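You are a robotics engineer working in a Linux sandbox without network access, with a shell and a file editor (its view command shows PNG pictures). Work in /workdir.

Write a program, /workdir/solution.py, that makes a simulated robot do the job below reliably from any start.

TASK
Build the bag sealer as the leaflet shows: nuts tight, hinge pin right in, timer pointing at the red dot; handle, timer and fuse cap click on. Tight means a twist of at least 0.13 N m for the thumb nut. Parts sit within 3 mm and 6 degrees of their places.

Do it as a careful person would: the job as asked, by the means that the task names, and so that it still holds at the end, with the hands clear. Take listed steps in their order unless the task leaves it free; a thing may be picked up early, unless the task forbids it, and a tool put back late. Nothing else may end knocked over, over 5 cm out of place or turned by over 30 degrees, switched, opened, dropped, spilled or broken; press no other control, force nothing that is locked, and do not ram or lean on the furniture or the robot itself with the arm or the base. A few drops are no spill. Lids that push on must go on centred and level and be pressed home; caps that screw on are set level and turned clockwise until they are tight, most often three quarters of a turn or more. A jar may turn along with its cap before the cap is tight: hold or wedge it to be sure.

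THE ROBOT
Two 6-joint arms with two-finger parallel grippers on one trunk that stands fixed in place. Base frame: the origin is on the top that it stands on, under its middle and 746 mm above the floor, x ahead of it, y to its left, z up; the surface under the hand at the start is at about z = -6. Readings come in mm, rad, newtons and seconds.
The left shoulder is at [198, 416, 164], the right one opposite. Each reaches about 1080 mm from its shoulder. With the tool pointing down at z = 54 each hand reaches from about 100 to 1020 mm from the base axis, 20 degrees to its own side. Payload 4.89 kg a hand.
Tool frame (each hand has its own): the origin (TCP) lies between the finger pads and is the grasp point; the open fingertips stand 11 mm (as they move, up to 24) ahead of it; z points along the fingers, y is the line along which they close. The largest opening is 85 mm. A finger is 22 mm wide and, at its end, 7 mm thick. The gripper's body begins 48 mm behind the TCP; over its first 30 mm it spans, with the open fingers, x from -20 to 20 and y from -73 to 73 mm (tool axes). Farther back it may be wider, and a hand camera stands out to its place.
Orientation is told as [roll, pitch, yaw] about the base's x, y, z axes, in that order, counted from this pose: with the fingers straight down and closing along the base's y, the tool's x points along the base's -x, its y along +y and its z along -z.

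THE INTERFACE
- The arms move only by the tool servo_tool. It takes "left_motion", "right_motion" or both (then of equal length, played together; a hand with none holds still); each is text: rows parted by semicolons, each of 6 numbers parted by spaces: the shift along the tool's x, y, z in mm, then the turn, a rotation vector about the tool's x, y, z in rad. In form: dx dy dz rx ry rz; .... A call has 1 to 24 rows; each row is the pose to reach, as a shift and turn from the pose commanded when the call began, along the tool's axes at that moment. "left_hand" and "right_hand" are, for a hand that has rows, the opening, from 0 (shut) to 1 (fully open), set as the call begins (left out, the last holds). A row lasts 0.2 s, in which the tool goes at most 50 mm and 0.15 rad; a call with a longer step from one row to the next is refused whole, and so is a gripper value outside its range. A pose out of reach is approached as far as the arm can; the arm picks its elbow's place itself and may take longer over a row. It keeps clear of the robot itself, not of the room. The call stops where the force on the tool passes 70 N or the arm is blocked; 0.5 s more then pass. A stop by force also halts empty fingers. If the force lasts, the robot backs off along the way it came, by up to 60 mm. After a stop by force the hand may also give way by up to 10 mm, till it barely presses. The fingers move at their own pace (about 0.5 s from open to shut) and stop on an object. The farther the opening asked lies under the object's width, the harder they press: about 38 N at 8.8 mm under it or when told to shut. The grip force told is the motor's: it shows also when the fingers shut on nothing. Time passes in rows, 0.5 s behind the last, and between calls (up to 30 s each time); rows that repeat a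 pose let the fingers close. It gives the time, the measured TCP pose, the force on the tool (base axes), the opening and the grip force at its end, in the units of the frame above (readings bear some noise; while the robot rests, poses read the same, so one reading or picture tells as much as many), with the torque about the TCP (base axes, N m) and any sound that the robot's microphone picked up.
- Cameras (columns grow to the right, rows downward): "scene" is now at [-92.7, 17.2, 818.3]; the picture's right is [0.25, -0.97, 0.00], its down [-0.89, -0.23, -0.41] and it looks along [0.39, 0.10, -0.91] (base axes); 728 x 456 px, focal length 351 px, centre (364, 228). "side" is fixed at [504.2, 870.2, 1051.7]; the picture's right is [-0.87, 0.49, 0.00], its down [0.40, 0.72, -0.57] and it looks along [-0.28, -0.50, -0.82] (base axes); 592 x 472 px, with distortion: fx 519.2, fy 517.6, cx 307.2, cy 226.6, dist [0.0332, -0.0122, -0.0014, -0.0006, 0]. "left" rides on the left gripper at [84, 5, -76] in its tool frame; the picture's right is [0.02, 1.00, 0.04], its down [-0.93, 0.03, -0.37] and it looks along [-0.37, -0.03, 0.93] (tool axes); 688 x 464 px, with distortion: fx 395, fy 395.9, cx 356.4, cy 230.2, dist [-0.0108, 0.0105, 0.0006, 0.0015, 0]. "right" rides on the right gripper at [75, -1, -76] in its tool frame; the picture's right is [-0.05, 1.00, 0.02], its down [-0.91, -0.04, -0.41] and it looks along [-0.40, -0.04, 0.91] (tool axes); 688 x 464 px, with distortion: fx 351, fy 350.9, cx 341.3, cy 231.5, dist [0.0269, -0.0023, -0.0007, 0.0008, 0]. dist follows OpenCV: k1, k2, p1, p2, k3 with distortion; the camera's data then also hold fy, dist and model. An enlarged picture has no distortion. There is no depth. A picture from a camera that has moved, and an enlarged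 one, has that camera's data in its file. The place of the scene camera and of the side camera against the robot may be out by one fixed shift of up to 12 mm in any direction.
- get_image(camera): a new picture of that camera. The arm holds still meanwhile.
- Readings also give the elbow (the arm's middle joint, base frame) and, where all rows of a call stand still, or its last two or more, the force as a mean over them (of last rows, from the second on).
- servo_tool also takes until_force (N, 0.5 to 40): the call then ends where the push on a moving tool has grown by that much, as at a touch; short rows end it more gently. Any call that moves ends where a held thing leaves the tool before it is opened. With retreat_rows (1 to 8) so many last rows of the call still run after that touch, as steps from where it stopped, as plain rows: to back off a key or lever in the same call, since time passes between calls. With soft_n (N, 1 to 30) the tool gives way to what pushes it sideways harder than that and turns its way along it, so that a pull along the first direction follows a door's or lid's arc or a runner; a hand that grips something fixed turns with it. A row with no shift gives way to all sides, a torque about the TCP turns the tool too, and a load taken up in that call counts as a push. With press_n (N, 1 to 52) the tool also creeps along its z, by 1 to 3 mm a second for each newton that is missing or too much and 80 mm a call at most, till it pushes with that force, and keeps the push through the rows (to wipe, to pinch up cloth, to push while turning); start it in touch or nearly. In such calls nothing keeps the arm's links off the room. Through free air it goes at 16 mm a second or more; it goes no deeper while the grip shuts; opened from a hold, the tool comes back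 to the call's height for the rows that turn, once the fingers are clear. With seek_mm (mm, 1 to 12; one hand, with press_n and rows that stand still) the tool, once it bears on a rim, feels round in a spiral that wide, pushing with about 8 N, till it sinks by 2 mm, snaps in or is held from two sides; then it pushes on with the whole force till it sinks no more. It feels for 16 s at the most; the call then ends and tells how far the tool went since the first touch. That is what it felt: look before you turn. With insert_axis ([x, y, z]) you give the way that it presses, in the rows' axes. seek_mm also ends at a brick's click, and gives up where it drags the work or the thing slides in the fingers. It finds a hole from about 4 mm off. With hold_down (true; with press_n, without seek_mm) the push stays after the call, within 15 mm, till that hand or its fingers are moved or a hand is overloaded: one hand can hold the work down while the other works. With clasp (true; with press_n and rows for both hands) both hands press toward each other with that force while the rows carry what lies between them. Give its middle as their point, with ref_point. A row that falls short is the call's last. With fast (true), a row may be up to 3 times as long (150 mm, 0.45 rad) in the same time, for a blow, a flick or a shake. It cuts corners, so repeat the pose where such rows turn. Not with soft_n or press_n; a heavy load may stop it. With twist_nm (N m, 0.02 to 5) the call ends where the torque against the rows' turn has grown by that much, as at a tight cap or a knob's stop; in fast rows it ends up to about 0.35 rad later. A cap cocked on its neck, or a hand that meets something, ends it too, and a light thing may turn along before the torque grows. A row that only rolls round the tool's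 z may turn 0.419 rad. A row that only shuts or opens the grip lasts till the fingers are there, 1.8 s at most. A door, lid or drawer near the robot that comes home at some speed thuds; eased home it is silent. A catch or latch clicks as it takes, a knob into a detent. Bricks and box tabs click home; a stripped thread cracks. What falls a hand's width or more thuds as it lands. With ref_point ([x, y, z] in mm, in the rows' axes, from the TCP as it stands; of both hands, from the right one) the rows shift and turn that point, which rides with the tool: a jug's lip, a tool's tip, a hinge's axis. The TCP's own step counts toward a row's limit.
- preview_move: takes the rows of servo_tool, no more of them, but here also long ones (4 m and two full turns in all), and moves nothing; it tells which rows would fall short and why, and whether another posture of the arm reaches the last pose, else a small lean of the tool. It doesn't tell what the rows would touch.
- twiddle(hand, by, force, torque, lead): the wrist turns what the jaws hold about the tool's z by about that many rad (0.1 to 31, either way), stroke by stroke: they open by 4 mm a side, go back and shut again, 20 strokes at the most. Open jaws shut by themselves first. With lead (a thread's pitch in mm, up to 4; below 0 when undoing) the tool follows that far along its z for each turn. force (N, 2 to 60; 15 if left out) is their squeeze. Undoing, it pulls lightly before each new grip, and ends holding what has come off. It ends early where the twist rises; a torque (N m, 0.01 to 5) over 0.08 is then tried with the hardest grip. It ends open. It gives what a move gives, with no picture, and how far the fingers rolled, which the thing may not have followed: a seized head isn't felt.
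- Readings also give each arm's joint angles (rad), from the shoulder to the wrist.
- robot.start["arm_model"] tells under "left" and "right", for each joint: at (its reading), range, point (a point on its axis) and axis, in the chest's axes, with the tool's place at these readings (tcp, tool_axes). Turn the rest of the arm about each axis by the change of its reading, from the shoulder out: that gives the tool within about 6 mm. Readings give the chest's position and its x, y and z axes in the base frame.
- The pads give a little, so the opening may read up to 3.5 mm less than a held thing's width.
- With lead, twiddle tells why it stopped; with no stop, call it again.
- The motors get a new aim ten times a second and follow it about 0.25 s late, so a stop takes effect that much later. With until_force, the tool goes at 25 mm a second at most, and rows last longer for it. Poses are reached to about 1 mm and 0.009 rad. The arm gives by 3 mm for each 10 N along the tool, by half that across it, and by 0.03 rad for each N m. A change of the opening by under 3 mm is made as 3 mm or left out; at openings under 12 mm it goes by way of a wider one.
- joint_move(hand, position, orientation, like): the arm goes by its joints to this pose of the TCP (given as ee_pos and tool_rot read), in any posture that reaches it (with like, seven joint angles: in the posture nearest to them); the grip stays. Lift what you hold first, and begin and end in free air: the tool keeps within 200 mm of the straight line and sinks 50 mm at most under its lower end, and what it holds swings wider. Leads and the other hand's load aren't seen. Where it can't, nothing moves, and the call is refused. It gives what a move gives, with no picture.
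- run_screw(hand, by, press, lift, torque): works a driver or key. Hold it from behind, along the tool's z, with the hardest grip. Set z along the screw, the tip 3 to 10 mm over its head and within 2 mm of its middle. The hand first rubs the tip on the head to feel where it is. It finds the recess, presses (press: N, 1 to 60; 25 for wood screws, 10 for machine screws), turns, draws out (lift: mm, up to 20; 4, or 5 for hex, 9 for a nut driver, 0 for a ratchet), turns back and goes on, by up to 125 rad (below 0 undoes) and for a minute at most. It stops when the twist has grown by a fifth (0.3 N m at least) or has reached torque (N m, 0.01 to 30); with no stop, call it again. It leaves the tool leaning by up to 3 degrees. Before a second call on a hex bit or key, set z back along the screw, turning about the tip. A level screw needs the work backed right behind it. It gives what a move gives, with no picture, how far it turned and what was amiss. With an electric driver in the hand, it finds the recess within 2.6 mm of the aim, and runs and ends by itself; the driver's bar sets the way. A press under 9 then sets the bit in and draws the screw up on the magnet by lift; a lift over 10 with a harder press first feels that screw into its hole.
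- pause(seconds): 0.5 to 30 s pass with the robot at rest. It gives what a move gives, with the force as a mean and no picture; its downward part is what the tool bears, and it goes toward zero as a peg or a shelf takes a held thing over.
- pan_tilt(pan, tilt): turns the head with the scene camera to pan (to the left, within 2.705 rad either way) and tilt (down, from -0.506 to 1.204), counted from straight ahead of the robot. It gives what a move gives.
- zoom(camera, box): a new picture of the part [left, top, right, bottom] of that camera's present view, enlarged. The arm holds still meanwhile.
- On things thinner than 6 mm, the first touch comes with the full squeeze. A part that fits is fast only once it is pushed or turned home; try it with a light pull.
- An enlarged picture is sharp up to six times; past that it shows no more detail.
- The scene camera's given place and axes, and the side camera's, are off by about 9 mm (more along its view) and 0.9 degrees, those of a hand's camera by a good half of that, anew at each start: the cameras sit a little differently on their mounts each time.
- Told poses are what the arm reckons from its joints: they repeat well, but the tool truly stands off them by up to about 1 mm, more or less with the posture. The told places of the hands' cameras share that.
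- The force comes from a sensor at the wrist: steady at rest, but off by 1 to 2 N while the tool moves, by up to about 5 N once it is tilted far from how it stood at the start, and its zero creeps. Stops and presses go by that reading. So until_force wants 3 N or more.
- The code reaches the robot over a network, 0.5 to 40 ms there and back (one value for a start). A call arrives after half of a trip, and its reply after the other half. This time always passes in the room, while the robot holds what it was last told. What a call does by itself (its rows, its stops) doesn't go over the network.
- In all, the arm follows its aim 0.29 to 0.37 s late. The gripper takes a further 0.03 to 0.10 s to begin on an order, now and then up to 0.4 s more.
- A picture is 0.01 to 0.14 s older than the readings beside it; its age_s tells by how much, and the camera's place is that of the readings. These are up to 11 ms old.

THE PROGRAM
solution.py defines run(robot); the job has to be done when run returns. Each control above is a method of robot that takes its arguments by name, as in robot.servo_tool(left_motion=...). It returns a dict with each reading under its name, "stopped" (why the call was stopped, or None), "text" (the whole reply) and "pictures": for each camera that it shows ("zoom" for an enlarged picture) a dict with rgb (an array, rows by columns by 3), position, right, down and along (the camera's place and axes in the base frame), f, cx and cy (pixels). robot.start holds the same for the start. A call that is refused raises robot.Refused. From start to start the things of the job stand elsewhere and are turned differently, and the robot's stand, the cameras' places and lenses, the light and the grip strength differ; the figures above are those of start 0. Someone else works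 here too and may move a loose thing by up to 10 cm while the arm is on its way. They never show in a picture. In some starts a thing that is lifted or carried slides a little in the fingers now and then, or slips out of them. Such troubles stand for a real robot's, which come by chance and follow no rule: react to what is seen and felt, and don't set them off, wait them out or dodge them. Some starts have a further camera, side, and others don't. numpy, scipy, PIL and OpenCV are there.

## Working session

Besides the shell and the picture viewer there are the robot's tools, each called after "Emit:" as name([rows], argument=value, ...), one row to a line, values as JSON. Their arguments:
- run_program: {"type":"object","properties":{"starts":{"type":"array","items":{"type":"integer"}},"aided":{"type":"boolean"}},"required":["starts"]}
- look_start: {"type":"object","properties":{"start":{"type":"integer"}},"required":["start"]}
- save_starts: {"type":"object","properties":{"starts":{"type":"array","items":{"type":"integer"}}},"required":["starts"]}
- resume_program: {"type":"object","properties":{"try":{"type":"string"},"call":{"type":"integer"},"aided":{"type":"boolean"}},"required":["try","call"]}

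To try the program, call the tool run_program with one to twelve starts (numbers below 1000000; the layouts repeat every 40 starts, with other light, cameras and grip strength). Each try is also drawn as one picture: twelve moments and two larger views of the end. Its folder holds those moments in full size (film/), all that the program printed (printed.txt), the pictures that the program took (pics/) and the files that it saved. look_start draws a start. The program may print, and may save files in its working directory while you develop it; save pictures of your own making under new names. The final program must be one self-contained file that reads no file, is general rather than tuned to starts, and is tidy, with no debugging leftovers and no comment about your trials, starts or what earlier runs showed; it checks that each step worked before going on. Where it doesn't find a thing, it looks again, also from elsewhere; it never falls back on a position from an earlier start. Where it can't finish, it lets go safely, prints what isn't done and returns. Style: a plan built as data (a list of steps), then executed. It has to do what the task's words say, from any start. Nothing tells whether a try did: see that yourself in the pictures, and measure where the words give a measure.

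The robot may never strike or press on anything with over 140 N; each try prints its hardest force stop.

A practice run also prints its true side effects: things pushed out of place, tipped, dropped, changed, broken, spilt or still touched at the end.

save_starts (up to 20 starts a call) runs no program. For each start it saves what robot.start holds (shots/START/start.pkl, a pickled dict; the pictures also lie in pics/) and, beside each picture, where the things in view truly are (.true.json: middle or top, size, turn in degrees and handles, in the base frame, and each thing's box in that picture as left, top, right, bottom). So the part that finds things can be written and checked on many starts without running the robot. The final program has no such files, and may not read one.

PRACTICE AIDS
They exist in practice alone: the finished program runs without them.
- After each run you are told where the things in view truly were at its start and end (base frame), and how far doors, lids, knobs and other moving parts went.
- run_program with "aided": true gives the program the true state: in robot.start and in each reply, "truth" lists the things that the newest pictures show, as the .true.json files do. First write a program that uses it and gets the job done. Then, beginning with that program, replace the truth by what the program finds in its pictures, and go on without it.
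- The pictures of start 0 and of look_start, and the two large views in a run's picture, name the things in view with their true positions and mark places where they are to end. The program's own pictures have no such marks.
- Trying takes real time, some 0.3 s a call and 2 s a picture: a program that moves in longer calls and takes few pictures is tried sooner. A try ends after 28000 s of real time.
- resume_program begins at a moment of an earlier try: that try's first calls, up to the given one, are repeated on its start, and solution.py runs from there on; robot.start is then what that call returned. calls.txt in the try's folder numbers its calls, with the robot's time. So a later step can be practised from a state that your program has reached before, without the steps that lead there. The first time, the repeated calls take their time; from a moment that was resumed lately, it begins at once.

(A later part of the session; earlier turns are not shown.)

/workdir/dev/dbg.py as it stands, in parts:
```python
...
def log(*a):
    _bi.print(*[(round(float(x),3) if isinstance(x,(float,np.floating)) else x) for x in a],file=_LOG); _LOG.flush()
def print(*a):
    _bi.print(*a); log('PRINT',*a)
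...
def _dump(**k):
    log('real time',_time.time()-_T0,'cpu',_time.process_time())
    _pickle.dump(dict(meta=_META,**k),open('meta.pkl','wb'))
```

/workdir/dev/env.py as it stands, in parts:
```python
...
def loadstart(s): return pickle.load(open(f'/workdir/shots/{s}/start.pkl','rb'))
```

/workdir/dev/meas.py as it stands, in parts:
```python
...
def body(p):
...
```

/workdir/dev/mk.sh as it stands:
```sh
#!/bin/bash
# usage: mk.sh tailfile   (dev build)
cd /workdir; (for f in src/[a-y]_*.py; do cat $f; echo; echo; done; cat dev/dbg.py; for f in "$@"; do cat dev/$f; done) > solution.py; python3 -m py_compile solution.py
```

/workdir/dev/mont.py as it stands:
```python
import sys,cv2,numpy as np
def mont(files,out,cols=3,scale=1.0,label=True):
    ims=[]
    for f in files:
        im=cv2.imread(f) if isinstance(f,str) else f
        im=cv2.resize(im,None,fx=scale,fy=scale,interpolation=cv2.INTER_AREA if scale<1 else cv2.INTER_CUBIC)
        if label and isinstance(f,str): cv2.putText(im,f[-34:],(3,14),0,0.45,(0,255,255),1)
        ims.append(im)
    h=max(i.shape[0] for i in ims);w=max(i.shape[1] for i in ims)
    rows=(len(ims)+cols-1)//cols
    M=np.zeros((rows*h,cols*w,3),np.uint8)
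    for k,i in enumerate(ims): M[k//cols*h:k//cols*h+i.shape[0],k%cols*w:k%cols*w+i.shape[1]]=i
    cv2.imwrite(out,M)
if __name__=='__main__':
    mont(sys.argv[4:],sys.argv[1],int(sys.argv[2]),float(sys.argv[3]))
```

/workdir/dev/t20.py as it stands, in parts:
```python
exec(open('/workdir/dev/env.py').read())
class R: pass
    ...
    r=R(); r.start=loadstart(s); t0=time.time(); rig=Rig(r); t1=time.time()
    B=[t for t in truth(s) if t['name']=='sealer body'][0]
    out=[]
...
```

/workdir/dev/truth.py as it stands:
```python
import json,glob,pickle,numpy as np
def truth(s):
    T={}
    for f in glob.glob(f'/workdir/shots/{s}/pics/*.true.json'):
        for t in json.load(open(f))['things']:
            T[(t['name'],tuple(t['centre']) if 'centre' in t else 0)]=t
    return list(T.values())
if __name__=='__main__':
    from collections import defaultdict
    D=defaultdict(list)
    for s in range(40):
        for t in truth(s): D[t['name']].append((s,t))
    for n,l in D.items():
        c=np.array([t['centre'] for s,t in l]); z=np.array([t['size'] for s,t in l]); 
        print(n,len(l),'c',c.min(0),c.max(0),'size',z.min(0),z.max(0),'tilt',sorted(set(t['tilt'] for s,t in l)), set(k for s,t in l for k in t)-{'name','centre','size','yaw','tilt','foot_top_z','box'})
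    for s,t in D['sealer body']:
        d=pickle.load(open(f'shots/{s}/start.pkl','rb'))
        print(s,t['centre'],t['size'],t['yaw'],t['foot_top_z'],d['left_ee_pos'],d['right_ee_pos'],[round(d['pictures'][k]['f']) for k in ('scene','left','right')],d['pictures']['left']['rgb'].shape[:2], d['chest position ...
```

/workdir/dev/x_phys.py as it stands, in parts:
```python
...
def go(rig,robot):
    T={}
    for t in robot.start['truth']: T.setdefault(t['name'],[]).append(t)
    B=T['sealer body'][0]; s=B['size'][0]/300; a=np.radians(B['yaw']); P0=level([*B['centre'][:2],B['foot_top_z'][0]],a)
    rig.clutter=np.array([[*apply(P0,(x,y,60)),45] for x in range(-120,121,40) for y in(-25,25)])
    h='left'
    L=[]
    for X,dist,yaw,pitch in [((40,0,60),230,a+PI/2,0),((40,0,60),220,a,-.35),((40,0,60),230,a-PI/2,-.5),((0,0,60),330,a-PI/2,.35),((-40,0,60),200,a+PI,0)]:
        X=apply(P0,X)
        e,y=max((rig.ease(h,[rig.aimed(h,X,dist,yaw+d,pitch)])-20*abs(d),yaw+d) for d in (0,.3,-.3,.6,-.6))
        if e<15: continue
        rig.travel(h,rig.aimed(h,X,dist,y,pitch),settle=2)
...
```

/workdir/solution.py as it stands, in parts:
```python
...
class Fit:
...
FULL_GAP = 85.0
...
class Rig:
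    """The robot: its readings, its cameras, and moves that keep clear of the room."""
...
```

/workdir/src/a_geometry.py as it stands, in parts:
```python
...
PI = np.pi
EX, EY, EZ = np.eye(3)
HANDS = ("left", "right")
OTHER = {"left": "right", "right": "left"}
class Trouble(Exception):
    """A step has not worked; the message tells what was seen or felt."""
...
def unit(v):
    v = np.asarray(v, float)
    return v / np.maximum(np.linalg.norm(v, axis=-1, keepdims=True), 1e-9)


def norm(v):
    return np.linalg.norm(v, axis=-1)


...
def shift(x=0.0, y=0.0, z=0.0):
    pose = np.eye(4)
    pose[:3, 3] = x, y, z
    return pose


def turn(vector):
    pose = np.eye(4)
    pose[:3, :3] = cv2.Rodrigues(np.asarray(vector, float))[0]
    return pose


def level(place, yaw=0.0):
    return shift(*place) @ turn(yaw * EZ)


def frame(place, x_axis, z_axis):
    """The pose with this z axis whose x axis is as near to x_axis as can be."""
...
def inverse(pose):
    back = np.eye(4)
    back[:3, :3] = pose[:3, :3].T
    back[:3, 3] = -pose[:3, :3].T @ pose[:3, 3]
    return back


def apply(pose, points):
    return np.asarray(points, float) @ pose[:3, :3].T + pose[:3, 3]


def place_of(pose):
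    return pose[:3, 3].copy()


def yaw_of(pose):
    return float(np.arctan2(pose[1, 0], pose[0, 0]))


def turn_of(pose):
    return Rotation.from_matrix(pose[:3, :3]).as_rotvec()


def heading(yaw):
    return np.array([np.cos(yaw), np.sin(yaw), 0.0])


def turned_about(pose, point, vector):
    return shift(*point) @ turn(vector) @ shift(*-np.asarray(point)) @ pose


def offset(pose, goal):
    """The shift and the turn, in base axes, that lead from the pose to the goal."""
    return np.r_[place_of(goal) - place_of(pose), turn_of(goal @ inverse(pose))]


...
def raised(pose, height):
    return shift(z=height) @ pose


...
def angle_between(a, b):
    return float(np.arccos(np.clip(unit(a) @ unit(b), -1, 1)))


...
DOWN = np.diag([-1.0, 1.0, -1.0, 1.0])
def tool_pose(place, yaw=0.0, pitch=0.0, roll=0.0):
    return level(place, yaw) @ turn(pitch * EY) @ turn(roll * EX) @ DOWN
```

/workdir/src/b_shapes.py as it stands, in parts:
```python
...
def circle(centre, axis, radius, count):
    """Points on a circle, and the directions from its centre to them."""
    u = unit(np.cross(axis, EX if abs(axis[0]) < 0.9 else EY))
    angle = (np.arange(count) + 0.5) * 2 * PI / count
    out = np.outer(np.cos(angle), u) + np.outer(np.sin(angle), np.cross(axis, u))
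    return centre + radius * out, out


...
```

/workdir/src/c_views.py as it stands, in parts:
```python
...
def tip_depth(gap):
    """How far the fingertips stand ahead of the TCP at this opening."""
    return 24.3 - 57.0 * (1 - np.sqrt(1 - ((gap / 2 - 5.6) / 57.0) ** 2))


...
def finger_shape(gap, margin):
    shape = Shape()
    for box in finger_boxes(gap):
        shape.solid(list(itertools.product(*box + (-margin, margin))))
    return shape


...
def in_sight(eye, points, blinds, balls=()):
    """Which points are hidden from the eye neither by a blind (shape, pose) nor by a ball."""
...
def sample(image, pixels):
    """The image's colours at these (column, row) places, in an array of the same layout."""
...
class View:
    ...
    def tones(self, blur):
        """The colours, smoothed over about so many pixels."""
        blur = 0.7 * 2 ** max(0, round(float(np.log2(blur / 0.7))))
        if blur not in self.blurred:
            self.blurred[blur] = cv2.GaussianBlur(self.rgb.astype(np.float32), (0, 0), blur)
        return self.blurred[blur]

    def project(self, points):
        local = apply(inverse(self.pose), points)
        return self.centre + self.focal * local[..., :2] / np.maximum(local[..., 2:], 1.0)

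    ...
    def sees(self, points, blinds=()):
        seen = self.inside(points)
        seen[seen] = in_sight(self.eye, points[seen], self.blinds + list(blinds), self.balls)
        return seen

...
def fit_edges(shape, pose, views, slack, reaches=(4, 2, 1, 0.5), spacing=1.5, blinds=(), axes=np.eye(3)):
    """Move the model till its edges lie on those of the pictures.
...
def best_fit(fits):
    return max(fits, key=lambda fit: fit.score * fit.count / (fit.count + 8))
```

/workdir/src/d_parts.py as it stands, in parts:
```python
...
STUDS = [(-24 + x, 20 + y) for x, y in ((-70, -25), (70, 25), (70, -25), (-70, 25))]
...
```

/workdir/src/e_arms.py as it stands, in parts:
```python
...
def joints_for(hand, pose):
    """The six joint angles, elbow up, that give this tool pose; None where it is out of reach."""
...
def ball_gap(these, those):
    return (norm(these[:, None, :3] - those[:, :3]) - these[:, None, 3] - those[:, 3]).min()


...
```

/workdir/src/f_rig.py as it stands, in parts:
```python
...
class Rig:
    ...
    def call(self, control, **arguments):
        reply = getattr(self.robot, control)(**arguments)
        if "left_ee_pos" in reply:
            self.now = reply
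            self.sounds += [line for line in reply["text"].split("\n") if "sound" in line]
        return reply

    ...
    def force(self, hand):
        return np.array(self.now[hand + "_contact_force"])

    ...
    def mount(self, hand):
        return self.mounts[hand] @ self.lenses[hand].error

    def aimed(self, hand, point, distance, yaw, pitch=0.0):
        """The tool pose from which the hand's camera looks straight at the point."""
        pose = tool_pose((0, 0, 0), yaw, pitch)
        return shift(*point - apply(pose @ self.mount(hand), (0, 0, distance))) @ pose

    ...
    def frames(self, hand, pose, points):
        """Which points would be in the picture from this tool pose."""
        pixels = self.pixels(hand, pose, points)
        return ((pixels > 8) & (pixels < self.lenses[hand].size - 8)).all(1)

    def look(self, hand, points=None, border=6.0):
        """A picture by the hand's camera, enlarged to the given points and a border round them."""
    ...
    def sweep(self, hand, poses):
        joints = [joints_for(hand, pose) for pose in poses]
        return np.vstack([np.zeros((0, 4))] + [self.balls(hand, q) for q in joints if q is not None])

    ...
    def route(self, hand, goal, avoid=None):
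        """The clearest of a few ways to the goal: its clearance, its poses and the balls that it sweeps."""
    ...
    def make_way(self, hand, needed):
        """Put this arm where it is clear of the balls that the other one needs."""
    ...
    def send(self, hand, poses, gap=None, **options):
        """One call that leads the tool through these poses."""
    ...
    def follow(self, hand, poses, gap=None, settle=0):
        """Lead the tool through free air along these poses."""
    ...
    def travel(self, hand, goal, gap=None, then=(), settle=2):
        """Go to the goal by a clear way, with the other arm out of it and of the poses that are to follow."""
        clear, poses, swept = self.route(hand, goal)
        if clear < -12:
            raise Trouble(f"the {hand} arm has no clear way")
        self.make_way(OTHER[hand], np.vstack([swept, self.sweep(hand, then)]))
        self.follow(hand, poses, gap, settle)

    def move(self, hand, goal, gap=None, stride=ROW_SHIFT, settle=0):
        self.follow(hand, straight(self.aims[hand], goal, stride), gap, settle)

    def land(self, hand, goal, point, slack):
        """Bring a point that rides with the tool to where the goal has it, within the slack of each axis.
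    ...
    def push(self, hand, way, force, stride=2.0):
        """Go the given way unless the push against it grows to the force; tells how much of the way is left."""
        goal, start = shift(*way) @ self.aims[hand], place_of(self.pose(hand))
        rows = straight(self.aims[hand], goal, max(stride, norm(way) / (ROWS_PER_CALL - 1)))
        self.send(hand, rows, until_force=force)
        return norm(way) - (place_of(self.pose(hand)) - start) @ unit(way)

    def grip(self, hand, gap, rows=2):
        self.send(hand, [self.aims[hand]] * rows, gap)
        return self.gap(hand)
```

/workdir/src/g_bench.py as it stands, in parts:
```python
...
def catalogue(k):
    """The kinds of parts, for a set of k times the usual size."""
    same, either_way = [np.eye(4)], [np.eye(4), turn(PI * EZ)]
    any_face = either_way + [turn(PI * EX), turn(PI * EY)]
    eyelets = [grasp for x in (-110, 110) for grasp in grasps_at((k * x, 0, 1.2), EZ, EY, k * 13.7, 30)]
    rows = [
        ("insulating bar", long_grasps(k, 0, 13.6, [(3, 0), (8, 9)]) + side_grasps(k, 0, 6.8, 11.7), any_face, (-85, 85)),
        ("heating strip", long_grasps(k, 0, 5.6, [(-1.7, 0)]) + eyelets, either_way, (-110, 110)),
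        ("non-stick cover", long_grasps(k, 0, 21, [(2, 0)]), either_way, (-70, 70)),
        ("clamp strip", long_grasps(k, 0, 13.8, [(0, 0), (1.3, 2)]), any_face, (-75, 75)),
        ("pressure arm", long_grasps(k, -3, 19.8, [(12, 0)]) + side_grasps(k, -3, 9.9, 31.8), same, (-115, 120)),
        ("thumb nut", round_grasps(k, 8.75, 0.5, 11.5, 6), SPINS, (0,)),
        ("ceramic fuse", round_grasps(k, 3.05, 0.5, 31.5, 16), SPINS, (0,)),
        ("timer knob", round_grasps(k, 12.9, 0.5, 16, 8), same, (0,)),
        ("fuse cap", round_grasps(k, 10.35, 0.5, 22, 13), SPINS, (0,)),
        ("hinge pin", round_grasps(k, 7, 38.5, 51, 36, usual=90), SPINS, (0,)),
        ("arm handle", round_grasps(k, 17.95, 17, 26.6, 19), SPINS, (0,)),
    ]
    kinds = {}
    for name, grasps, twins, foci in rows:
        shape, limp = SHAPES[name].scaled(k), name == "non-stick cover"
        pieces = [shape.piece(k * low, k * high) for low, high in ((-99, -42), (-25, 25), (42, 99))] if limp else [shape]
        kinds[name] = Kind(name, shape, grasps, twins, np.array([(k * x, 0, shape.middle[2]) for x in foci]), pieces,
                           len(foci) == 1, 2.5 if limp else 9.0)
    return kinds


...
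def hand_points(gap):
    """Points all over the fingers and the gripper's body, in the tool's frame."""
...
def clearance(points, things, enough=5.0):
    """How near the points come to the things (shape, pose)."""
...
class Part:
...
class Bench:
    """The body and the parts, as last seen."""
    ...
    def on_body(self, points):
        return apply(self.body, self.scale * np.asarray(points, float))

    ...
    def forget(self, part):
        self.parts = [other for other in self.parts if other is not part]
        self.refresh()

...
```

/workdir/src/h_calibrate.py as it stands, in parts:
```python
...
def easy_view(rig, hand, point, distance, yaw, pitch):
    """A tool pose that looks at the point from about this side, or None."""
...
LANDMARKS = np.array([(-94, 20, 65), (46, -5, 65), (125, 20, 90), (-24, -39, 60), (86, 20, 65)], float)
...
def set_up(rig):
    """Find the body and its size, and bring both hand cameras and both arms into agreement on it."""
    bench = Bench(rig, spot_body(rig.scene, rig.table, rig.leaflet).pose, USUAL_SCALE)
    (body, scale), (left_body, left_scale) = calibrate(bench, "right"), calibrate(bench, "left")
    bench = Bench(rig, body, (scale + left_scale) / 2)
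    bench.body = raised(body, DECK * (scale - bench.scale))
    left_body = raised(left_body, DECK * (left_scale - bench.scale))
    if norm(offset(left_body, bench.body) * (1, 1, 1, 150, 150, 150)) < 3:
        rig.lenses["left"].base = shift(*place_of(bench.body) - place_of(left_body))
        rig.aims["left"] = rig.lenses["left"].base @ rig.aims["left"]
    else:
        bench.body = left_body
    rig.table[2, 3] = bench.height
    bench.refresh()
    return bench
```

```bash
cd /workdir; python3 - <<'EOF'
p='src/h_calibrate.py'; s=open(p).read()
s=s.replace('''shift(*place_of(bench.body) - place_of(left_body))''','''bench.body @ inverse(left_body)''')
open(p,'w').write(s)
EOF
cat > src/i_search.py <<'EOF'
# ---------------------------------------------------------------- measuring a part

def fit_part(kind, pose, views, slack, blinds=(), axes=np.eye(3), reaches=(4, 2, 1, 0.5, 0.35)):
    """Fit the part's model to the views. A limp part is fitted piece by piece and told by its ends and its middle."""
    spacing = 1.0 if kind.round else 1.5
    if len(kind.pieces) == 1:
        return fit_edges(kind.shape, pose, views, slack, reaches, spacing, blinds, axes)
    pose = fit_edges(kind.shape, pose, views, slack, reaches[:2], spacing, blinds, axes).pose
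    fits = [best_fit([fit_edges(piece, pose @ turned_about(shift(z=rise), (15 * side, 0, 0), droop * side * EY), views,
                                (1, 1, 2, 0.02, 0.08, 0.015), (2, 1, 0.5, 0.35), spacing, blinds, pose[:3, :3])
                      for rise, droop in ((0, 0), (3, 0.12), (-2, -0.08))])
            for piece, side in zip(kind.pieces, (-1, 0, 1))]
    first, last = (apply(fit.pose, focus * EX) for fit, focus in zip(fits[::2], kind.foci))
    whole = frame((first + last) / 2, last - first, np.cross(last - first, sum(fit.pose[:3, 1] for fit in fits)))
    whole = whole @ shift(z=apply(inverse(whole), place_of(fits[1].pose))[2])
    count = sum(fit.count for fit in fits)
    return Fit(whole, sum(fit.score * fit.count for fit in fits) / max(count, 1), count)


def close_ups(bench, hand, kind, pose, border=6.0):
    """Enlarged pictures of the part: all of it, and the ends of a long one."""
    rig = bench.rig
    views = [rig.look(hand, apply(pose, kind.shape.corners), border)]
    if not kind.round:
        foci = apply(pose, kind.foci)
        views += [rig.look(hand, focus, border + 14 + kind.shape.corners[:, 1].max())
                  for focus in foci[rig.frames(hand, rig.pose(hand), foci)]]
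    return views


def with_pointer(kind, pose, views):
    """The knob's pose, turned so that its x axis runs along its red pointer."""
    if kind.name != "timer knob":
        return pose
    angles, top = np.radians(np.arange(360)), kind.shape.corners[:, 2].max()
    rays = np.linspace(0.3, 0.6, 6)[:, None, None] * top * np.array([heading(angle) for angle in angles])
    points = apply(pose, rays + 1.07 * top * EZ)
    red = np.zeros(360)
    for view in views:
        colours = np.log(sample(view.tones(1), view.project(points)) + 8)
        redness = colours[..., 0] - colours[..., 1]
        red += (np.maximum(redness - np.median(redness) - 0.2, 0) * view.sees(points, [(kind.shape, pose)])).sum(0)
    return pose @ turn(angles[ndimage.gaussian_filter1d(red, 8, mode="wrap").argmax()] * EZ) if red.sum() > 5 else pose


SURVEY = [(x, y) for y, xs in ((-190, (-560, -385, -210)), (-380, (-210, -385, -560)),
                               (190, (-560, -385, -210)), (380, (-210, -385, -560))) for x in xs]


def look_down(bench, point, distance=330):
    """Bring a hand's camera over the point; tells which."""
    rig = bench.rig
    for pitch, yaw in itertools.product((0.35, 0.0, -0.3), (0, PI, PI / 2, -PI / 2)):
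        for hand in HANDS[::1 if point[1] > 0 else -1]:
            pose = easy_view(rig, hand, point, distance, yaw_of(rig.table) + yaw, pitch)
            if pose is not None:
                rig.travel(hand, pose, FULL_GAP, settle=1)
                return hand
    return None
EOF
cat > src/j_grasp.py <<'EOF'
# ---------------------------------------------------------------- choosing a grasp

MOST_LEAN = 1.15


def lean(pose):
    return angle_between(pose[:3, 2], -EZ)


def opened(width, extra):
    return int(round(max(width + extra, 13)))


def load_of(kind, hold):
    balls = kind.shape.balls()
    return np.c_[apply(hold, balls[:, :3]), balls[:, 3]]


def posture_cost(rig, hand, poses, load=None):
    """How awkward it is for the arm to go through these poses; the first is the one that it works in."""
    ease = rig.ease(hand, poses, load) if lean(poses[0]) < MOST_LEAN else -1
    if ease < 4:
        return np.inf
    joints = joints_for(hand, poses[0])
    return 5 * lean(poses[0]) + 0.2 * max(35 - ease, 0) + 0.4 * joints[5] ** 2 + 8 * max(0.9 - joints[2], joints[2] - 2.4, 0)


def crowding_cost(clear):
    return np.inf if clear < -1.5 else max(4 - clear, 0) + 12 * max(1 - clear, 0)


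def seating(bench, step, hand, hold, width):
    """The best way to bring the part to its seat in this hold: (cost, twin, how far short of it to let go)."""
    kind, seat = bench.kinds[step.name], bench.seat(step)
    things = [(bench.shape, bench.body)] + [(p.kind.shape, bench.pose(p)) for p in bench.parts if p.carrier == "body"]
    fingers = np.vstack([hand_points(round(width)), hand_points(opened(width, 6))])
    best = (np.inf, None, None)
    for twin in kind.twins:
        goal = seat @ twin @ inverse(hold)
        hover = shift(*(step.entry + 6) * seat[:3, 2]) @ goal
        cost = posture_cost(bench.rig, hand, [goal, raised(hover, 45)], load_of(kind, hold))
        for short in np.arange(0, step.entry * bench.scale - 1.5, 1.0) if cost < best[0] else ():
            clear = clearance(apply(shift(*short * seat[:3, 2]) @ goal, fingers), things)
            if clear >= 1:
                best = min(best, (cost + 0.6 * short + max(2 - clear, 0), twin, short), key=lambda way: way[0])
                break
    return best


def takings(bench, part):
    """The ways to close the fingers on a loose part, cheapest first: (cost, grasp, the part in the tool's frame)."""
    pose, kind = bench.pose(part), part.kind
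    floor = apply(pose, kind.shape.corners)[:, 2].min()
    floor -= 0.2 if kind.round or floor < bench.height + 12.5 else 5
    spins = [turn(np.arctan2(pose[2, 1], pose[2, 0]) * EZ) @ spin for spin in SPINS] if kind.round else [np.eye(4)]
    ways = []
    for grasp, spin in itertools.product(kind.grasps, spins):
        goal = pose @ spin @ grasp.pose
        if goal[2, 2] < -np.cos(MOST_LEAN) and abs(goal[2, 1]) < 0.3 and (
                apply(goal, hand_points(round(grasp.width)))[:, 2].min() > floor + 1):
            tried = sum(norm(offset(goal, other) * (1, 1, 1, 25, 25, 25)) < 13 for other in part.shunned)
            ways.append((grasp.cost + 5 * lean(goal) + 12 * tried, grasp, inverse(spin @ grasp.pose)))
    return sorted(ways, key=lambda way: way[0])


@dataclass
class Choice:
    cost: float
    hand: str = None
    hold: np.ndarray = None     # the part in the tool's frame
    width: float = 0.0
    opening: int = 0


def choose(bench, part, onward):
    """The best hand and grasp for a loose part; onward(hand, grasp, hold) is the cost of what is to follow."""
    best, things = Choice(np.inf), bench.things(but=part)
    for cost, grasp, hold in takings(bench, part):
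        if cost > best.cost - 3:
            break
        goal = bench.pose(part) @ inverse(hold)
        crowding, opening = min(
            (extra_cost + crowding_cost(clearance(np.vstack([apply(goal @ shift(z=-back), hand_points(gap)) for gap, back in
                                                             ((round(grasp.width), 0), (wide, 0), (wide, 18))]), things)), wide)
            for wide, extra_cost in ((opened(grasp.width, 9), 0), (opened(grasp.width, 5), 2)))
        for hand in HANDS if cost + crowding < best.cost else ():
            total = cost + crowding + posture_cost(bench.rig, hand, [goal, goal @ shift(z=-55), raised(goal, 90)],
                                                   load_of(part.kind, hold)[:0]) - 5 * lean(goal)
            if total < best.cost:
                best = min(best, Choice(total + onward(hand, grasp, hold), hand, hold, grasp.width, opening),
                           key=lambda choice: choice.cost)
    return best


# ---------------------------------------------------------------- taking a part

def pick(bench, part, choice):
    """Look at the part closely from two sides, take it and lift it."""
    rig, hand, kind, pose = bench.rig, choice.hand, part.kind, bench.pose(part)
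    goal, middle = pose @ inverse(choice.hold), apply(pose, part.kind.shape.middle)
    near = goal @ shift(z=-55)
    asides = [turned_about(goal @ shift(-25, 0, -110), middle, angle * goal[:3, axis])
              for axis, angle in ((0, 0.5), (0, -0.5), (1, 0.5), (0, 0.25), (0, -0.25), (0, 0))]
    rig.travel(hand, max(asides, key=lambda aside: min(rig.ease(hand, [aside, near]), 15)), 60, then=[near, goal])
    views = close_ups(bench, hand, kind, pose, 10)
    rig.move(hand, near, settle=1)
    views += close_ups(bench, hand, kind, pose, 8)
    fit = fit_part(kind, pose, views, (3, 3, 2, 0.02, 0.02, 0.04), bench.things(but=part))
    log("pick fit", fit.score, fit.count, offset(pose, fit.pose) * (1, 1, 1, 57, 57, 57), "z", fit.pose[2, 3] - bench.height)  # DEV
    if fit.score < 0.4:
        bench.forget(part)
        raise Trouble(f"the {kind.name} is no longer where it was seen")
    bench.put(part, with_pointer(kind, fit.pose, views))
    goal = fit.pose @ inverse(choice.hold)
    over = tip_depth(choice.width) - apply(choice.hold, kind.shape.corners)[:, 2].min() + 3
    rig.move(hand, goal @ shift(z=-over), choice.opening)
    rig.land(hand, goal @ shift(z=-over), apply(goal, (0, 0, 20)), (0.4, 0.4, 0.35, 0.004, 0.004, 0.004))
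    if rig.push(hand, over * goal[:3, 2], 4.5, 4.0) > 1.0:
        part.shunned += [goal, goal @ turn(PI * EZ)]
        rig.move(hand, near)
        raise Trouble(f"the fingers met something beside the {kind.name}")
    gap = rig.grip(hand, choice.width - kind.squeeze, 3)
    bench.put(part, bench.pose(part), hand)
    if not -4.5 < gap - choice.width < 2.0:
        part.shunned += [goal, goal @ turn(PI * EZ)]
        let_go(bench, part)
        raise Trouble(f"the fingers closed to {gap:.1f} mm on the {kind.name}, not to {choice.width:.1f}")
    rig.move(hand, raised(rig.aims[hand], 36), stride=9)
    check_hold(bench, part)


def check_hold(bench, part):
    if bench.rig.gap(part.carrier) < min(grasp.width for grasp in part.kind.grasps) - 4.5:
        bench.forget(part)
        raise Trouble(f"the {part.kind.name} has slipped out of the fingers")


def let_go(bench, part, carrier="table", back=35):
    """Open the fingers a little and draw them off the part."""
    rig, hand = bench.rig, part.carrier
    bench.put(part, bench.pose(part), carrier)
    rig.grip(hand, opened(rig.gap(hand), 7), 3)
    rig.move(hand, rig.aims[hand] @ shift(z=-back), stride=12)
EOF
cat > src/k_fit.py <<'EOF'
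# ---------------------------------------------------------------- watching the work with both cameras

def watch(bench, hand, kind, pose, poses):
    """Put the other hand's camera where it sees the part at this pose from another side than the working hand's."""
    rig, watcher = bench.rig, OTHER[hand]
    needed, foci = rig.sweep(hand, [rig.pose(hand), *poses]), apply(pose, kind.foci)
    points = (foci[:, None] + circle(3 * EZ, EZ, 9, 6)[0]).reshape(-1, 3)
    blinds, bulk = [(finger_shape(rig.gap(hand), 0), poses[0]), (bench.shape, bench.body)], rig.bulk(hand, joints_for(hand, poses[0]))
    centre, own_eye = foci.mean(0), place_of(poses[0] @ rig.mount(hand))
    options = []
    for view in [rig.pose(watcher)] + [rig.aimed(watcher, centre, distance, yaw, pitch) for distance in (230, 300, 400)
                                       for yaw in np.arange(16) * PI / 8 for pitch in (-0.3, -0.55)]:
        joints, eye = joints_for(watcher, view), place_of(view @ rig.mount(watcher))
        if joints is not None:
            seen = rig.frames(watcher, view, points) & in_sight(eye, points, blinds + [(finger_shape(FULL_GAP, 4), view)], bulk)
            spread = norm(np.cross(unit(eye - centre), unit(own_eye - centre)))
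            effort = np.abs(joints - rig.joints(watcher)).max()
            options.append((seen.mean() * min(spread, 0.85) - norm(eye - centre) / 1500 - 0.04 * effort - 0.05 * (effort > 0.02), view))
    for _, view in sorted(options, key=lambda option: -option[0]):
        if rig.ease(watcher, [view]) > 12 and ball_gap(rig.balls(watcher, joints_for(watcher, view)), needed) > 32:
            clear, way, _ = rig.route(watcher, view, rig.balls(hand))
            if clear >= 0:
                rig.follow(watcher, way, FULL_GAP, settle=1)
                return
    rig.make_way(watcher, needed)


def both_views(bench, hand, part):
    """Close-ups of a part on or over the body by both cameras, which the body itself brings into agreement."""
    rig, pose, views = bench.rig, bench.pose(part), []
    for eye in (hand, OTHER[hand]):
        if not rig.frames(eye, rig.pose(eye), apply(pose, [part.kind.shape.middle])).all():
            continue
        own = close_ups(bench, eye, part.kind, pose, 12) + [rig.look(eye, bench.on_body(LANDMARKS), 35)]
        slack = (1.5, 1.5, 0.4, 0, 0, 0.01) if eye == hand else (1.5, 1.5, 1, 0.002, 0.002, 0.01)
        fit = fit_edges(bench.shape, bench.body, own, slack, (3, 1.5, 0.8, 0.5, 0.35), 1.0, bench.things()[1:])
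        log("  body", eye, fit.score, fit.count, offset(bench.body, fit.pose) * (1, 1, 1, 57, 57, 57))  # DEV
        if eye == hand:
            bench.body = fit.pose
        for view in own:
            view.pose = bench.body @ inverse(fit.pose) @ view.pose
        views += own
    return views


def measure_hold(bench, part):
    """See how the part sits in the fingers."""
    hand, kind = part.carrier, part.kind
    views, pose, axes = both_views(bench, hand, part), bench.pose(part), bench.rig.pose(hand)[:3, :3]
    fit = fit_part(kind, pose, views, (2, 1, 2, 0.02, 0.06, 0.03), bench.things(but=part), axes)
    log("  hold", fit.score, fit.count, np.r_[offset(pose, fit.pose)[:3] @ axes, 57 * offset(pose, fit.pose)[3:] @ axes])  # DEV
    bench.put(part, with_pointer(kind, fit.pose, views))


def misfit(bench, part, step):
    """How the part stands off its seat: the shifts of the places where they meet, in the seat's axes."""
    local = inverse(bench.seat(step)) @ bench.pose(part)
    twin = max(part.kind.twins, key=lambda twin: np.trace(inverse(twin) @ local))
    return apply(local, part.kind.foci) - apply(twin, part.kind.foci), np.degrees(turn_of(local @ inverse(twin)))


def inspect(bench, hand, part, step):
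    views, seat = both_views(bench, hand, part), bench.seat(step)
    pose = bench.pose(part)
    high = apply(inverse(seat), place_of(pose))[2]
    fit = best_fit([fit_part(part.kind, shift(*(rise - high) * seat[:3, 2]) @ pose, views, (2, 2, 4, 0.05, 0.05, 0.05), bench.things(but=part))
                    for rise in np.arange(0, step.entry + 2, 4)])
    bench.put(part, with_pointer(part.kind, fit.pose, views))
    log("INSPECT", part.kind.name, fit.score, fit.count, *[m.ravel() for m in misfit(bench, part, step)])  # DEV


# ---------------------------------------------------------------- setting a part in

FINE = (0.22, 0.22, 0.6, 0.003, 0.003, 0.0018)


def set_in(bench, part, step):
    """Carry the held part over its seat, line it up by sight and lower it; tells how far short of the seat it stopped."""
    rig, hand = bench.rig, part.carrier
    cost, twin, short = seating(bench, step, hand, part.local, rig.gap(hand) + 1)
    if twin is None:
        raise Trouble(f"the {step.name} cannot be brought to its seat in this grip")

    def seated(height):
        return bench.seat(step) @ shift(z=height) @ twin

    def tool(height):
        return seated(height) @ inverse(part.local)

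    hover = step.entry * bench.scale + step.margin
    rig.travel(hand, raised(tool(hover), 22), then=[tool(0)], settle=0)
    watch(bench, hand, part.kind, seated(hover), [tool(hover), tool(0), raised(tool(0), 70)])
    measure_hold(bench, part)
    rig.move(hand, tool(hover), stride=12, settle=1)
    measure_hold(bench, part)
    rig.land(hand, tool(hover), place_of(seated(hover)), FINE[:3] + (0.005,) * 3 if part.kind.round else FINE)
    left = rig.push(hand, (short - hover) * bench.seat(step)[:3, 2], 5, 2.0)
    log("SET IN", step.name, "short", short, "left", left, *[m.ravel() for m in misfit(bench, part, step)])  # DEV
    return short + left


def press(bench, hand, point, force, but=None):
    """Press straight down on the point with shut fingers; tells the height at which they bear."""
    rig = bench.rig
    things = bench.things(but)
    poses = [tool_pose(point + tip_depth(0) * EZ, yaw_of(rig.pose(hand)) + PI + yaw) for yaw in np.arange(12) * PI / 6]
    pose = min(poses, key=lambda pose: posture_cost(rig, hand, [pose]) + 3 * norm(offset(rig.pose(hand), pose)[3:])
               + crowding_cost(clearance(apply(raised(pose, 1), hand_points(0)), things)))
    rig.travel(hand, raised(pose, 25), settle=0)
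    rig.grip(hand, 0, 2)
    rig.move(hand, raised(pose, 6))
    rig.push(hand, -30 * EZ, min(force, 8), 3.0)
    if force > 8:
        rig.send(hand, [rig.aims[hand]] * 8, press_n=force)
    height = rig.pose(hand)[2, 3] - tip_depth(0)
    log("PRESS", (height - bench.height) / bench.scale, rig.force(hand))  # DEV
    rig.move(hand, raised(pose, 35))
    return height
EOF
cat > dev/x_phys2.py <<'EOF'
@dataclass
class Step:
    name: str
    seat: np.ndarray
    entry: float
    margin: float = 4.0
PLAN=[Step("insulating bar",shift(-24,20,51),7,7),Step("heating strip",shift(-24,20,63),7),Step("non-stick cover",shift(-24,20,58),17,10),
 Step("clamp strip",shift(-24,-5,59),16),Step("clamp strip",shift(-24,45,59),16),*[Step("thumb nut",shift(x,y,65),10) for x,y in STUDS],
 Step("ceramic fuse",shift(-127,-44,47),28),Step("timer knob",level((-24,-39,59),PI),11.2),Step("fuse cap",shift(-127,-44,60),20),
 Step("pressure arm",shift(-4.3,20,66),27),Step("hinge pin",frame((125,41.5,87),EZ,-EY),38),Step("arm handle",shift(-115,20,98),12)]
def run(robot):
    rig=Rig(robot); G={}
    try: go(rig,robot,G)
    finally: _dump(truth=robot.start['truth'],**G)
def stub(bench,T):
    rig=bench.rig
    for t in T.values():
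        n=t['name']
        if n not in bench.kinds: continue
        k=bench.kinds[n]; H={'timer knob':18,'fuse cap':24}.get(n)
        P=level(t['centre'],np.radians(t['yaw']))@shift(z=-(H*bench.scale/2 if H else k.shape.middle[2]))
        if n=='hinge pin': P=frame(t['centre'],EZ,-heading(yaw_of(rig.table)))@shift(z=-26*bench.scale)
        bench.put(Part(k,P),P)
def go(rig,robot,G):
    TAG[0]='cal'; bench=set_up(rig); G.update(body=bench.body,scale=bench.scale,table=rig.table,leaflet=rig.leaflet)
    T={}; TAG[0]='survey'; V=[]
    for x,y in SURVEY:
        h=look_down(bench,apply(rig.table,(x,y,0)))
        if h:
            V.append(rig.look(h))
            for t in rig.truth: T[(t['name'],tuple(np.round(np.array(t['centre'])/1)))]=t
    G['all']=list(T.values())
    U={}
    for t in T.values():
        if not any(u['name']==t['name'] and norm(np.array(u['centre'])-t['centre'])<5 for u in U.values()): U[len(U)]=t
    stub(bench,U); log('parts',len(bench.parts))
    for p in bench.parts:
        if p.kind.name in('pressure arm','hinge pin'):
            P=p.local; m=apply(P,p.kind.shape.middle)
            f=best_fit([fit_part(p.kind,turned_about(P,m,a*EZ),V,(3,3,2,.02,.02,.2)) for a in ((0,PI) if p.kind.name[0]=='p' else np.arange(18)*PI/9)]); bench.put(p,f.pose); log(p.kind.name,f.score)
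    for step in PLAN:
        TAG[0]=step.name; log('=======',step.name)
        for attempt in range(3):
            try:
                part=next(p for p in bench.parts if p.kind.name==step.name and p.carrier=='table')
                cache={}
                def onward(hand,grasp,hold):
                    key=(hand,grasp,None if len(part.kind.twins)>4 else hold.tobytes())
                    if key not in cache: cache[key]=seating(bench,step,hand,hold,grasp.width)[0]
                    return cache[key]
                t0=_time.process_time(); c=choose(bench,part,onward); log('choice',c.cost,c.hand,c.width,c.opening,None if c.hold is None else apply(inverse(c.hold),(0,0,tip_depth(c.width))),'cpu',_time.process_time()-t0)
                pick(bench,part,c); break
            except Trouble as e: print(e)
        h=c.hand; left=set_in(bench,part,step); n=step.name; axis=bench.seat(step)[:3,2]
        if n=='thumb nut':
            measure_hold(bench,part)
            for i in range(4):
                r=rig.call('twiddle',hand=h,by=25,force=20,torque=0.2,lead=0.8); rig.aims[h]=rig.pose(h); log('TW',r['text'][-600:] if i==0 and step is PLAN[5] else '',misfit(bench,part,step)[0])
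                if 'twist' in r['text'] or 'tight' in r['text']: break
        if n in('timer knob','fuse cap','arm handle'):
            for F in (15,30,48):
                rig.send(h,[rig.aims[h]]*6,press_n=F); log('PRESSED',F,misfit(bench,part,step)[0],rig.sounds[-1:])
                if 'click' in rig.now['text']: break
        if n=='hinge pin':
            for F in (10,20,35):
                rig.push(h,-(misfit(bench,part,step)[0][0,2]+1+F*.2)*axis,F); log('PUSHED',F,misfit(bench,part,step)[0],rig.sounds[-1:]); measure_hold(bench,part)
                if misfit(bench,part,step)[0][0,2]<1.5: break
        if n=='pressure arm':
            rig.push(h,2.5*bench.body[:3,0],4,1.2); log('SLID',misfit(bench,part,step)[0])
        let_go(bench,part,'body'); inspect(bench,h,part,step)
        if n in('non-stick cover','clamp strip','ceramic fuse','heating strip','insulating bar'):
            m=misfit(bench,part,step)[0]
            for f,d in zip(apply(bench.pose(part),part.kind.foci*(0.75 if n[0]=='c' else 1,1,2)),m):
                if d[2]>1.0 or n=='ceramic fuse': press(bench,h,f,8,part)
            if m[:,2].max()>1: inspect(bench,h,part,step)
    log(rig.sounds)
EOF
dev/mk.sh x_phys2.py
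```

```text
(no output)
```

```bash
cd /workdir/dev; cat > fake.py <<'EOF'
# kinematic stand-in for the robot (no pictures, no contacts)
class Fake:
    class Refused(Exception): pass
    def __init__(s,n): s.start=loadstart(n); s.now=dict(s.start); s.t=0
    def P(s,h): r=s.now[h+'_tool_rot']; return tool_pose(s.now[h+'_ee_pos'],r[2],r[1],r[0])
    def servo_tool(s,**a):
        s.now=dict(s.now,stopped=None,text='')
        for h in HANDS:
            if h+'_motion' in a:
                rows=np.array([r.split() for r in a[h+'_motion'].split(';')],float); s.t+=0.2*len(rows)+0.5
                assert len(rows)<=24
                last=np.eye(4)
                for r in rows:
                    Q=shift(*r[:3])@turn(r[3:]); d=inverse(last)@Q; last=Q
                    assert norm(place_of(d))<=50 and norm(turn_of(d))<=0.1501,(r,)
                Q=s.P(h)@last; s.now[h+'_ee_pos']=place_of(Q); s.now[h+'_tool_rot']=Rotation.from_matrix((Q@DOWN)[:3,:3]).as_euler('xyz')
                q=joints_for(h,Q); assert q is not None; s.now[h+'_joint angles']=np.insert(q,2,0)
                if h+'_hand' in a: s.now[h+'_finger_gap']=max(85*a[h+'_hand'],getattr(s,'width',0)-1.5)
        return s.now
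    def zoom(s,camera,box): return dict(s.now,pictures={'zoom':s.start['pictures'][camera]})
    def get_image(s,camera): return dict(s.now,pictures={camera:s.start['pictures'][camera]})
EOF
cat > t21.py <<'EOF'
exec(open('/workdir/dev/env.py').read()); exec(open('fake.py').read()); exec(open('x_phys2.py').read())
log=lambda *a:None
fit_edges0=fit_edges
def fit_edges(shape,pose,*a,**k): return Fit(pose,0.8,100)
for s in map(int,sys.argv[1:]):
    r=Fake(s); rig=Rig(r); T=truth(s); B=[t for t in T if t['name']=='sealer body'][0]
    t0=time.time(); bench=Bench(rig,level([*B['centre'][:2],B['foot_top_z'][0]],np.radians(B['yaw'])),B['size'][0]/300); print('bench',time.time()-t0,{k:len(v.grasps) for k,v in bench.kinds.items()})
    stub(bench,dict(enumerate(T)))
    for step in PLAN:
        part=next((p for p in bench.parts if p.kind.name==step.name and p.carrier=='table'),None)
        if part is None: continue
        cache={}
        def onward(hand,grasp,hold):
            key=(hand,grasp,None if len(part.kind.twins)>4 else hold.tobytes())
            if key not in cache: cache[key]=seating(bench,step,hand,hold,grasp.width)[0]
            return cache[key]
        t0=time.time(); c=choose(bench,part,onward); t1=time.time()
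        print(s,step.name,round(c.cost,1),c.hand,c.opening,None if c.hold is None else (apply(inverse(c.hold),(0,0,tip_depth(c.width))),inverse(c.hold)[:3,2]),round(t1-t0,1),end=' ')
        if c.hand is None: print(); continue
        r.width=c.width; s0=r.t
        try:
            pick(bench,part,c); left=set_in(bench,part,step); r.width=0; let_go(bench,part,'body'); bench.put(part,bench.seat(step)); inspect(bench,c.hand,part,step); print(round(left,1),round(time.time()-t1,1),'sim',round(r.t-s0))
            press(bench,c.hand,apply(bench.pose(part),part.kind.foci[0]*(1,1,2)),8,part)
        except Trouble as e: print(e); bench.forget(part)
EOF
python3 t21.py 20 24
```

```text
bench 0.17657089233398438 {'insulating bar': 28, 'heating strip': 14, 'non-stick cover': 10, 'clamp strip': 20, 'pressure arm': 18, 'thumb nut': 318, 'ceramic fuse': 234, 'timer knob': 420, 'fuse cap': 456, 'hinge pin': 326, 'arm handle': 374}
20 insulating bar 3.9 left 22 (array([0., 0., 3.]), array([ 0.,  0., -1.])) 0.0 5.0 0.6 sim 31
20 heating strip 2.9 right 14 (array([ 0. ,  0. , -1.7]), array([ 0.,  0., -1.])) 0.0 3.0 0.6 sim 27
20 non-stick cover 2.2 left 29 (array([0., 0., 2.]), array([ 0.,  0., -1.])) 0.0 -0.0 0.6 sim 33
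20 clamp strip 5.6 left 22 (array([0., 0., 0.]), array([ 0.,  0., -1.])) 0.1 7.0 0.6 sim 21
20 clamp strip 5.4 right 22 (array([0., 0., 0.]), array([ 0.,  0., -1.])) 0.1 7.0 0.9 sim 30
20 thumb nut 7.6 right 25 (array([0. , 0. , 1.5]), array([ 0.,  0., -1.])) 0.5 the right arm has no clear way
20 thumb nut 11.7 right 25 (array([ 0. , -0. ,  4.5]), array([-0.18,  0.18, -0.97])) 0.7 0.0 0.5 sim 30
20 thumb nut 4.6 left 25 (array([0. , 0. , 1.5]), array([ 0.,  0., -1.])) 0.1 0.0 0.4 sim 29
20 thumb nut 4.5 left 25 (array([0. , 0. , 1.5]), array([ 0.,  0., -1.])) 0.1 0.0 0.5 sim 27
20 ceramic fuse 8.2 left 15 (array([ 0.,  0., 18.]), array([ 0.,  0., -1.])) 28.9 10.0 0.5 sim 23
20 timer knob 2.9 right 33 (array([0. , 0. , 1.5]), array([ 0.,  0., -1.])) 0.1 0.0 0.7 sim 48
20 fuse cap 2.7 right 28 (array([0. , 0. , 4.5]), array([ 0.,  0., -1.])) 0.1 -0.0 0.5 sim 31
20 pressure arm 2.1 left 27 (array([-2.8,  0. , 12. ]), array([ 0.,  0., -1.])) 0.0 0.0 0.7 sim 38
20 hinge pin 4.4 left 22 (array([-5.,  0., 45.]), array([-1.,  0., -0.])) 0.7 3.0 1.0 sim 26
20 arm handle 3.6 left 43 (array([ 0.,  0., 12.]), array([ 0.,  0., -1.])) 1.1 -0.0 1.0 sim 21
bench 0.17476177215576172 {'insulating bar': 28, 'heating strip': 14, 'non-stick cover': 10, 'clamp strip': 20, 'pressure arm': 18, 'thumb nut': 320, 'ceramic fuse': 242, 'timer knob': 424, 'fuse cap': 462, 'hinge pin': 324, 'arm handle': 382}
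24 insulating bar 4.3 left 22 (array([0., 0., 3.]), array([ 0.,  0., -1.])) 0.0 5.0 0.5 sim 31
24 heating strip 11.2 right 14 (array([14. ,  0. , -1.7]), array([ 0.,  0., -1.])) 0.1 3.0 0.5 sim 27
24 non-stick cover 2.3 left 29 (array([0., 0., 2.]), array([ 0.,  0., -1.])) 0.0 0.0 0.7 sim 37
24 clamp strip 5.7 right 22 (array([0., 0., 0.]), array([ 0.,  0., -1.])) 0.2 7.0 0.8 sim 26
24 clamp strip 5.6 right 22 (array([0., 0., 0.]), array([ 0.,  0., -1.])) 0.1 7.0 0.5 sim 24
24 thumb nut 4.2 right 25 (array([0. , 0. , 1.5]), array([ 0.,  0., -1.])) 0.1 0.0 0.4 sim 23
24 thumb nut 10.3 right 25 (array([0. , 0. , 4.5]), array([-0.22, -0.13, -0.97])) 0.5 -0.0 0.4 sim 24
24 thumb nut 4.4 left 25 (array([0. , 0. , 1.5]), array([ 0.,  0., -1.])) 0.1 0.0 0.6 sim 39
24 thumb nut 10.4 right 25 (array([0. , 0. , 4.5]), array([-0.18,  0.18, -0.97])) 0.6 0.0 0.6 sim 34
24 ceramic fuse 10.0 right 15 (array([ 0.,  0., 18.]), array([ 0.,  0., -1.])) 42.2 the right arm has no clear way
24 timer knob 2.8 left 33 (array([0. , 0. , 1.5]), array([ 0.,  0., -1.])) 0.1 0.0 0.5 sim 34
24 fuse cap 3.0 left 28 (array([0., 0., 6.]), array([ 0.,  0., -1.])) 0.2 -0.0 0.3 sim 23
24 pressure arm 0.8 left 28 (array([-2.82,  0.  , 12.  ]), array([ 0.,  0., -1.])) 0.0 0.0 0.5 sim 28
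24 hinge pin 4.7 left 22 (array([-5.,  0., 45.]), array([-1.,  0., -0.])) 0.9 3.0 0.4 sim 26
24 arm handle 3.0 left 43 (array([ 0. ,  0. , 10.5]), array([ 0.,  0., -1.])) 0.2 0.0 0.5 sim 26
```

```bash
cd /workdir; python3 - <<'EOF'
p='src/j_grasp.py'; s=open(p).read()
old=s[s.index("    best = (np.inf, None, None)\n    for twin in kind.twins:"):s.index("def takings")]
new='''    best = (limit, None, None)
    for twin in kind.twins:
        goal, short = seat @ twin @ inverse(hold), 0.0
        while lean(goal) < MOST_LEAN and short < step.entry * bench.scale - 1.5 and 5 * lean(goal) + 0.4 * short < best[0]:
            clear = clearance(apply(shift(*short * seat[:3, 2]) @ goal, fingers), things, 2)
            if clear >= 1:
                hover = raised(shift(*(step.entry + step.margin) * seat[:3, 2]) @ goal, 45)
                cost = posture_cost(bench.rig, hand, [goal, hover], load_of(kind, hold)) + 0.4 * short + 2 - clear
                best = min(best, (cost, twin, short), key=lambda way: way[0])
                break
            short += 1.3 - clear
    return best


'''
s=s.replace(old,new).replace("def seating(bench, step, hand, hold, width):","def seating(bench, step, hand, hold, width, limit=np.inf):")
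s=s.replace("Choice(total + onward(hand, grasp, hold), hand,","Choice(total + onward(hand, grasp, hold, best.cost - cost), hand,")
open(p,'w').write(s)
for p in ('dev/t21.py','dev/x_phys2.py'):
    s=open(p).read().replace('def onward(hand,grasp,hold):','def onward(hand,grasp,hold,limit):').replace('hold,grasp.width)[0]','hold,grasp.width,limit)[0]'); open(p,'w').write(s)
EOF
cd dev; cat >> fake.py <<'EOF'
_tr=Rig.travel
def _travel(self,hand,goal,*a,**k):
    c=self.route(hand,goal)
    if c[0]<0: print('\n   ROUTE',hand,round(c[0],1),place_of(self.pose(hand)),self.joints(hand),place_of(goal),joints_for(hand,goal),round(self.ease(hand,[goal])))
    return _tr(self,hand,goal,*a,**k)
Rig.travel=_travel
EOF
python3 t21.py 20 24 | grep -B1 -A1 -E "ROUTE|fuse"
```

```text
bench 0.16847801208496094 {'insulating bar': 28, 'heating strip': 14, 'non-stick cover': 10, 'clamp strip': 20, 'pressure arm': 18, 'thumb nut': 318, 'ceramic fuse': 234, 'timer knob': 420, 'fuse cap': 456, 'hinge pin': 326, 'arm handle': 374}
20 insulating bar 3.0 left 22 (array([0., 0., 3.]), array([ 0.,  0., -1.])) 0.0 4.8 0.6 sim 31
--
20 clamp strip 4.1 right 22 (array([0., 0., 0.]), array([ 0.,  0., -1.])) 0.0 
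   ROUTE right -4.5 [ 361.71 -197.55  282.59] [-0.13 -0.5   2.17  1.6   1.03 -1.72] [443.18 266.87 130.4 ] [0.78 0.62 1.49 2.47 1.21 0.81] 80
6.8 1.2 sim 30
20 thumb nut 7.6 right 25 (array([0. , 0. , 1.5]), array([ 0.,  0., -1.])) 0.5 
   ROUTE right -inf [397.39  -2.89 116.69] [0.64 0.22 1.94 2.17 1.57 0.2 ] [211.17 500.22 116.21] None -100
the right arm has no clear way
--
20 thumb nut 4.5 left 25 (array([0. , 0. , 1.5]), array([ 0.,  0., -1.])) 0.1 0.0 0.6 sim 27
20 ceramic fuse 6.6 left 15 (array([ 0.,  0., 18.]), array([ 0.,  0., -1.])) 4.4 9.4 0.4 sim 23
20 timer knob 2.9 right 33 (array([0. , 0. , 1.5]), array([ 0.,  0., -1.])) 0.1 0.0 0.8 sim 48
20 fuse cap 2.7 right 28 (array([0. , 0. , 4.5]), array([ 0.,  0., -1.])) 0.1 -0.0 0.5 sim 31
20 pressure arm 2.1 left 27 (array([-2.8,  0. , 12. ]), array([ 0.,  0., -1.])) 0.0 0.0 1.0 sim 38
--
20 arm handle 3.6 left 43 (array([ 0.,  0., 12.]), array([ 0.,  0., -1.])) 1.2 -0.0 1.0 sim 21
bench 0.1697559356689453 {'insulating bar': 28, 'heating strip': 14, 'non-stick cover': 10, 'clamp strip': 20, 'pressure arm': 18, 'thumb nut': 320, 'ceramic fuse': 242, 'timer knob': 424, 'fuse cap': 462, 'hinge pin': 324, 'arm handle': 382}
24 insulating bar 3.3 left 22 (array([0., 0., 3.]), array([ 0.,  0., -1.])) 0.0 4.9 0.7 sim 31
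--
24 thumb nut 10.4 right 25 (array([0. , 0. , 4.5]), array([-0.18,  0.18, -0.97])) 0.7 0.0 0.7 sim 34
24 ceramic fuse 8.2 right 15 (array([ 0.,  0., 18.]), array([ 0.,  0., -1.])) 12.7 
   ROUTE right -inf [385.6  190.39 126.4 ] [0.89 0.55 1.44 1.99 1.57 0.75] [294.66 467.95 139.4 ] None -100
the right arm has no clear way
24 timer knob 2.8 left 33 (array([0. , 0. , 1.5]), array([ 0.,  0., -1.])) 0.1 0.0 0.7 sim 34
24 fuse cap 3.0 left 28 (array([0., 0., 6.]), array([ 0.,  0., -1.])) 0.2 -0.0 0.4 sim 23
24 pressure arm 0.8 left 28 (array([-2.82,  0.  , 12.  ]), array([ 0.,  0., -1.])) 0.0 0.0 0.7 sim 28
```

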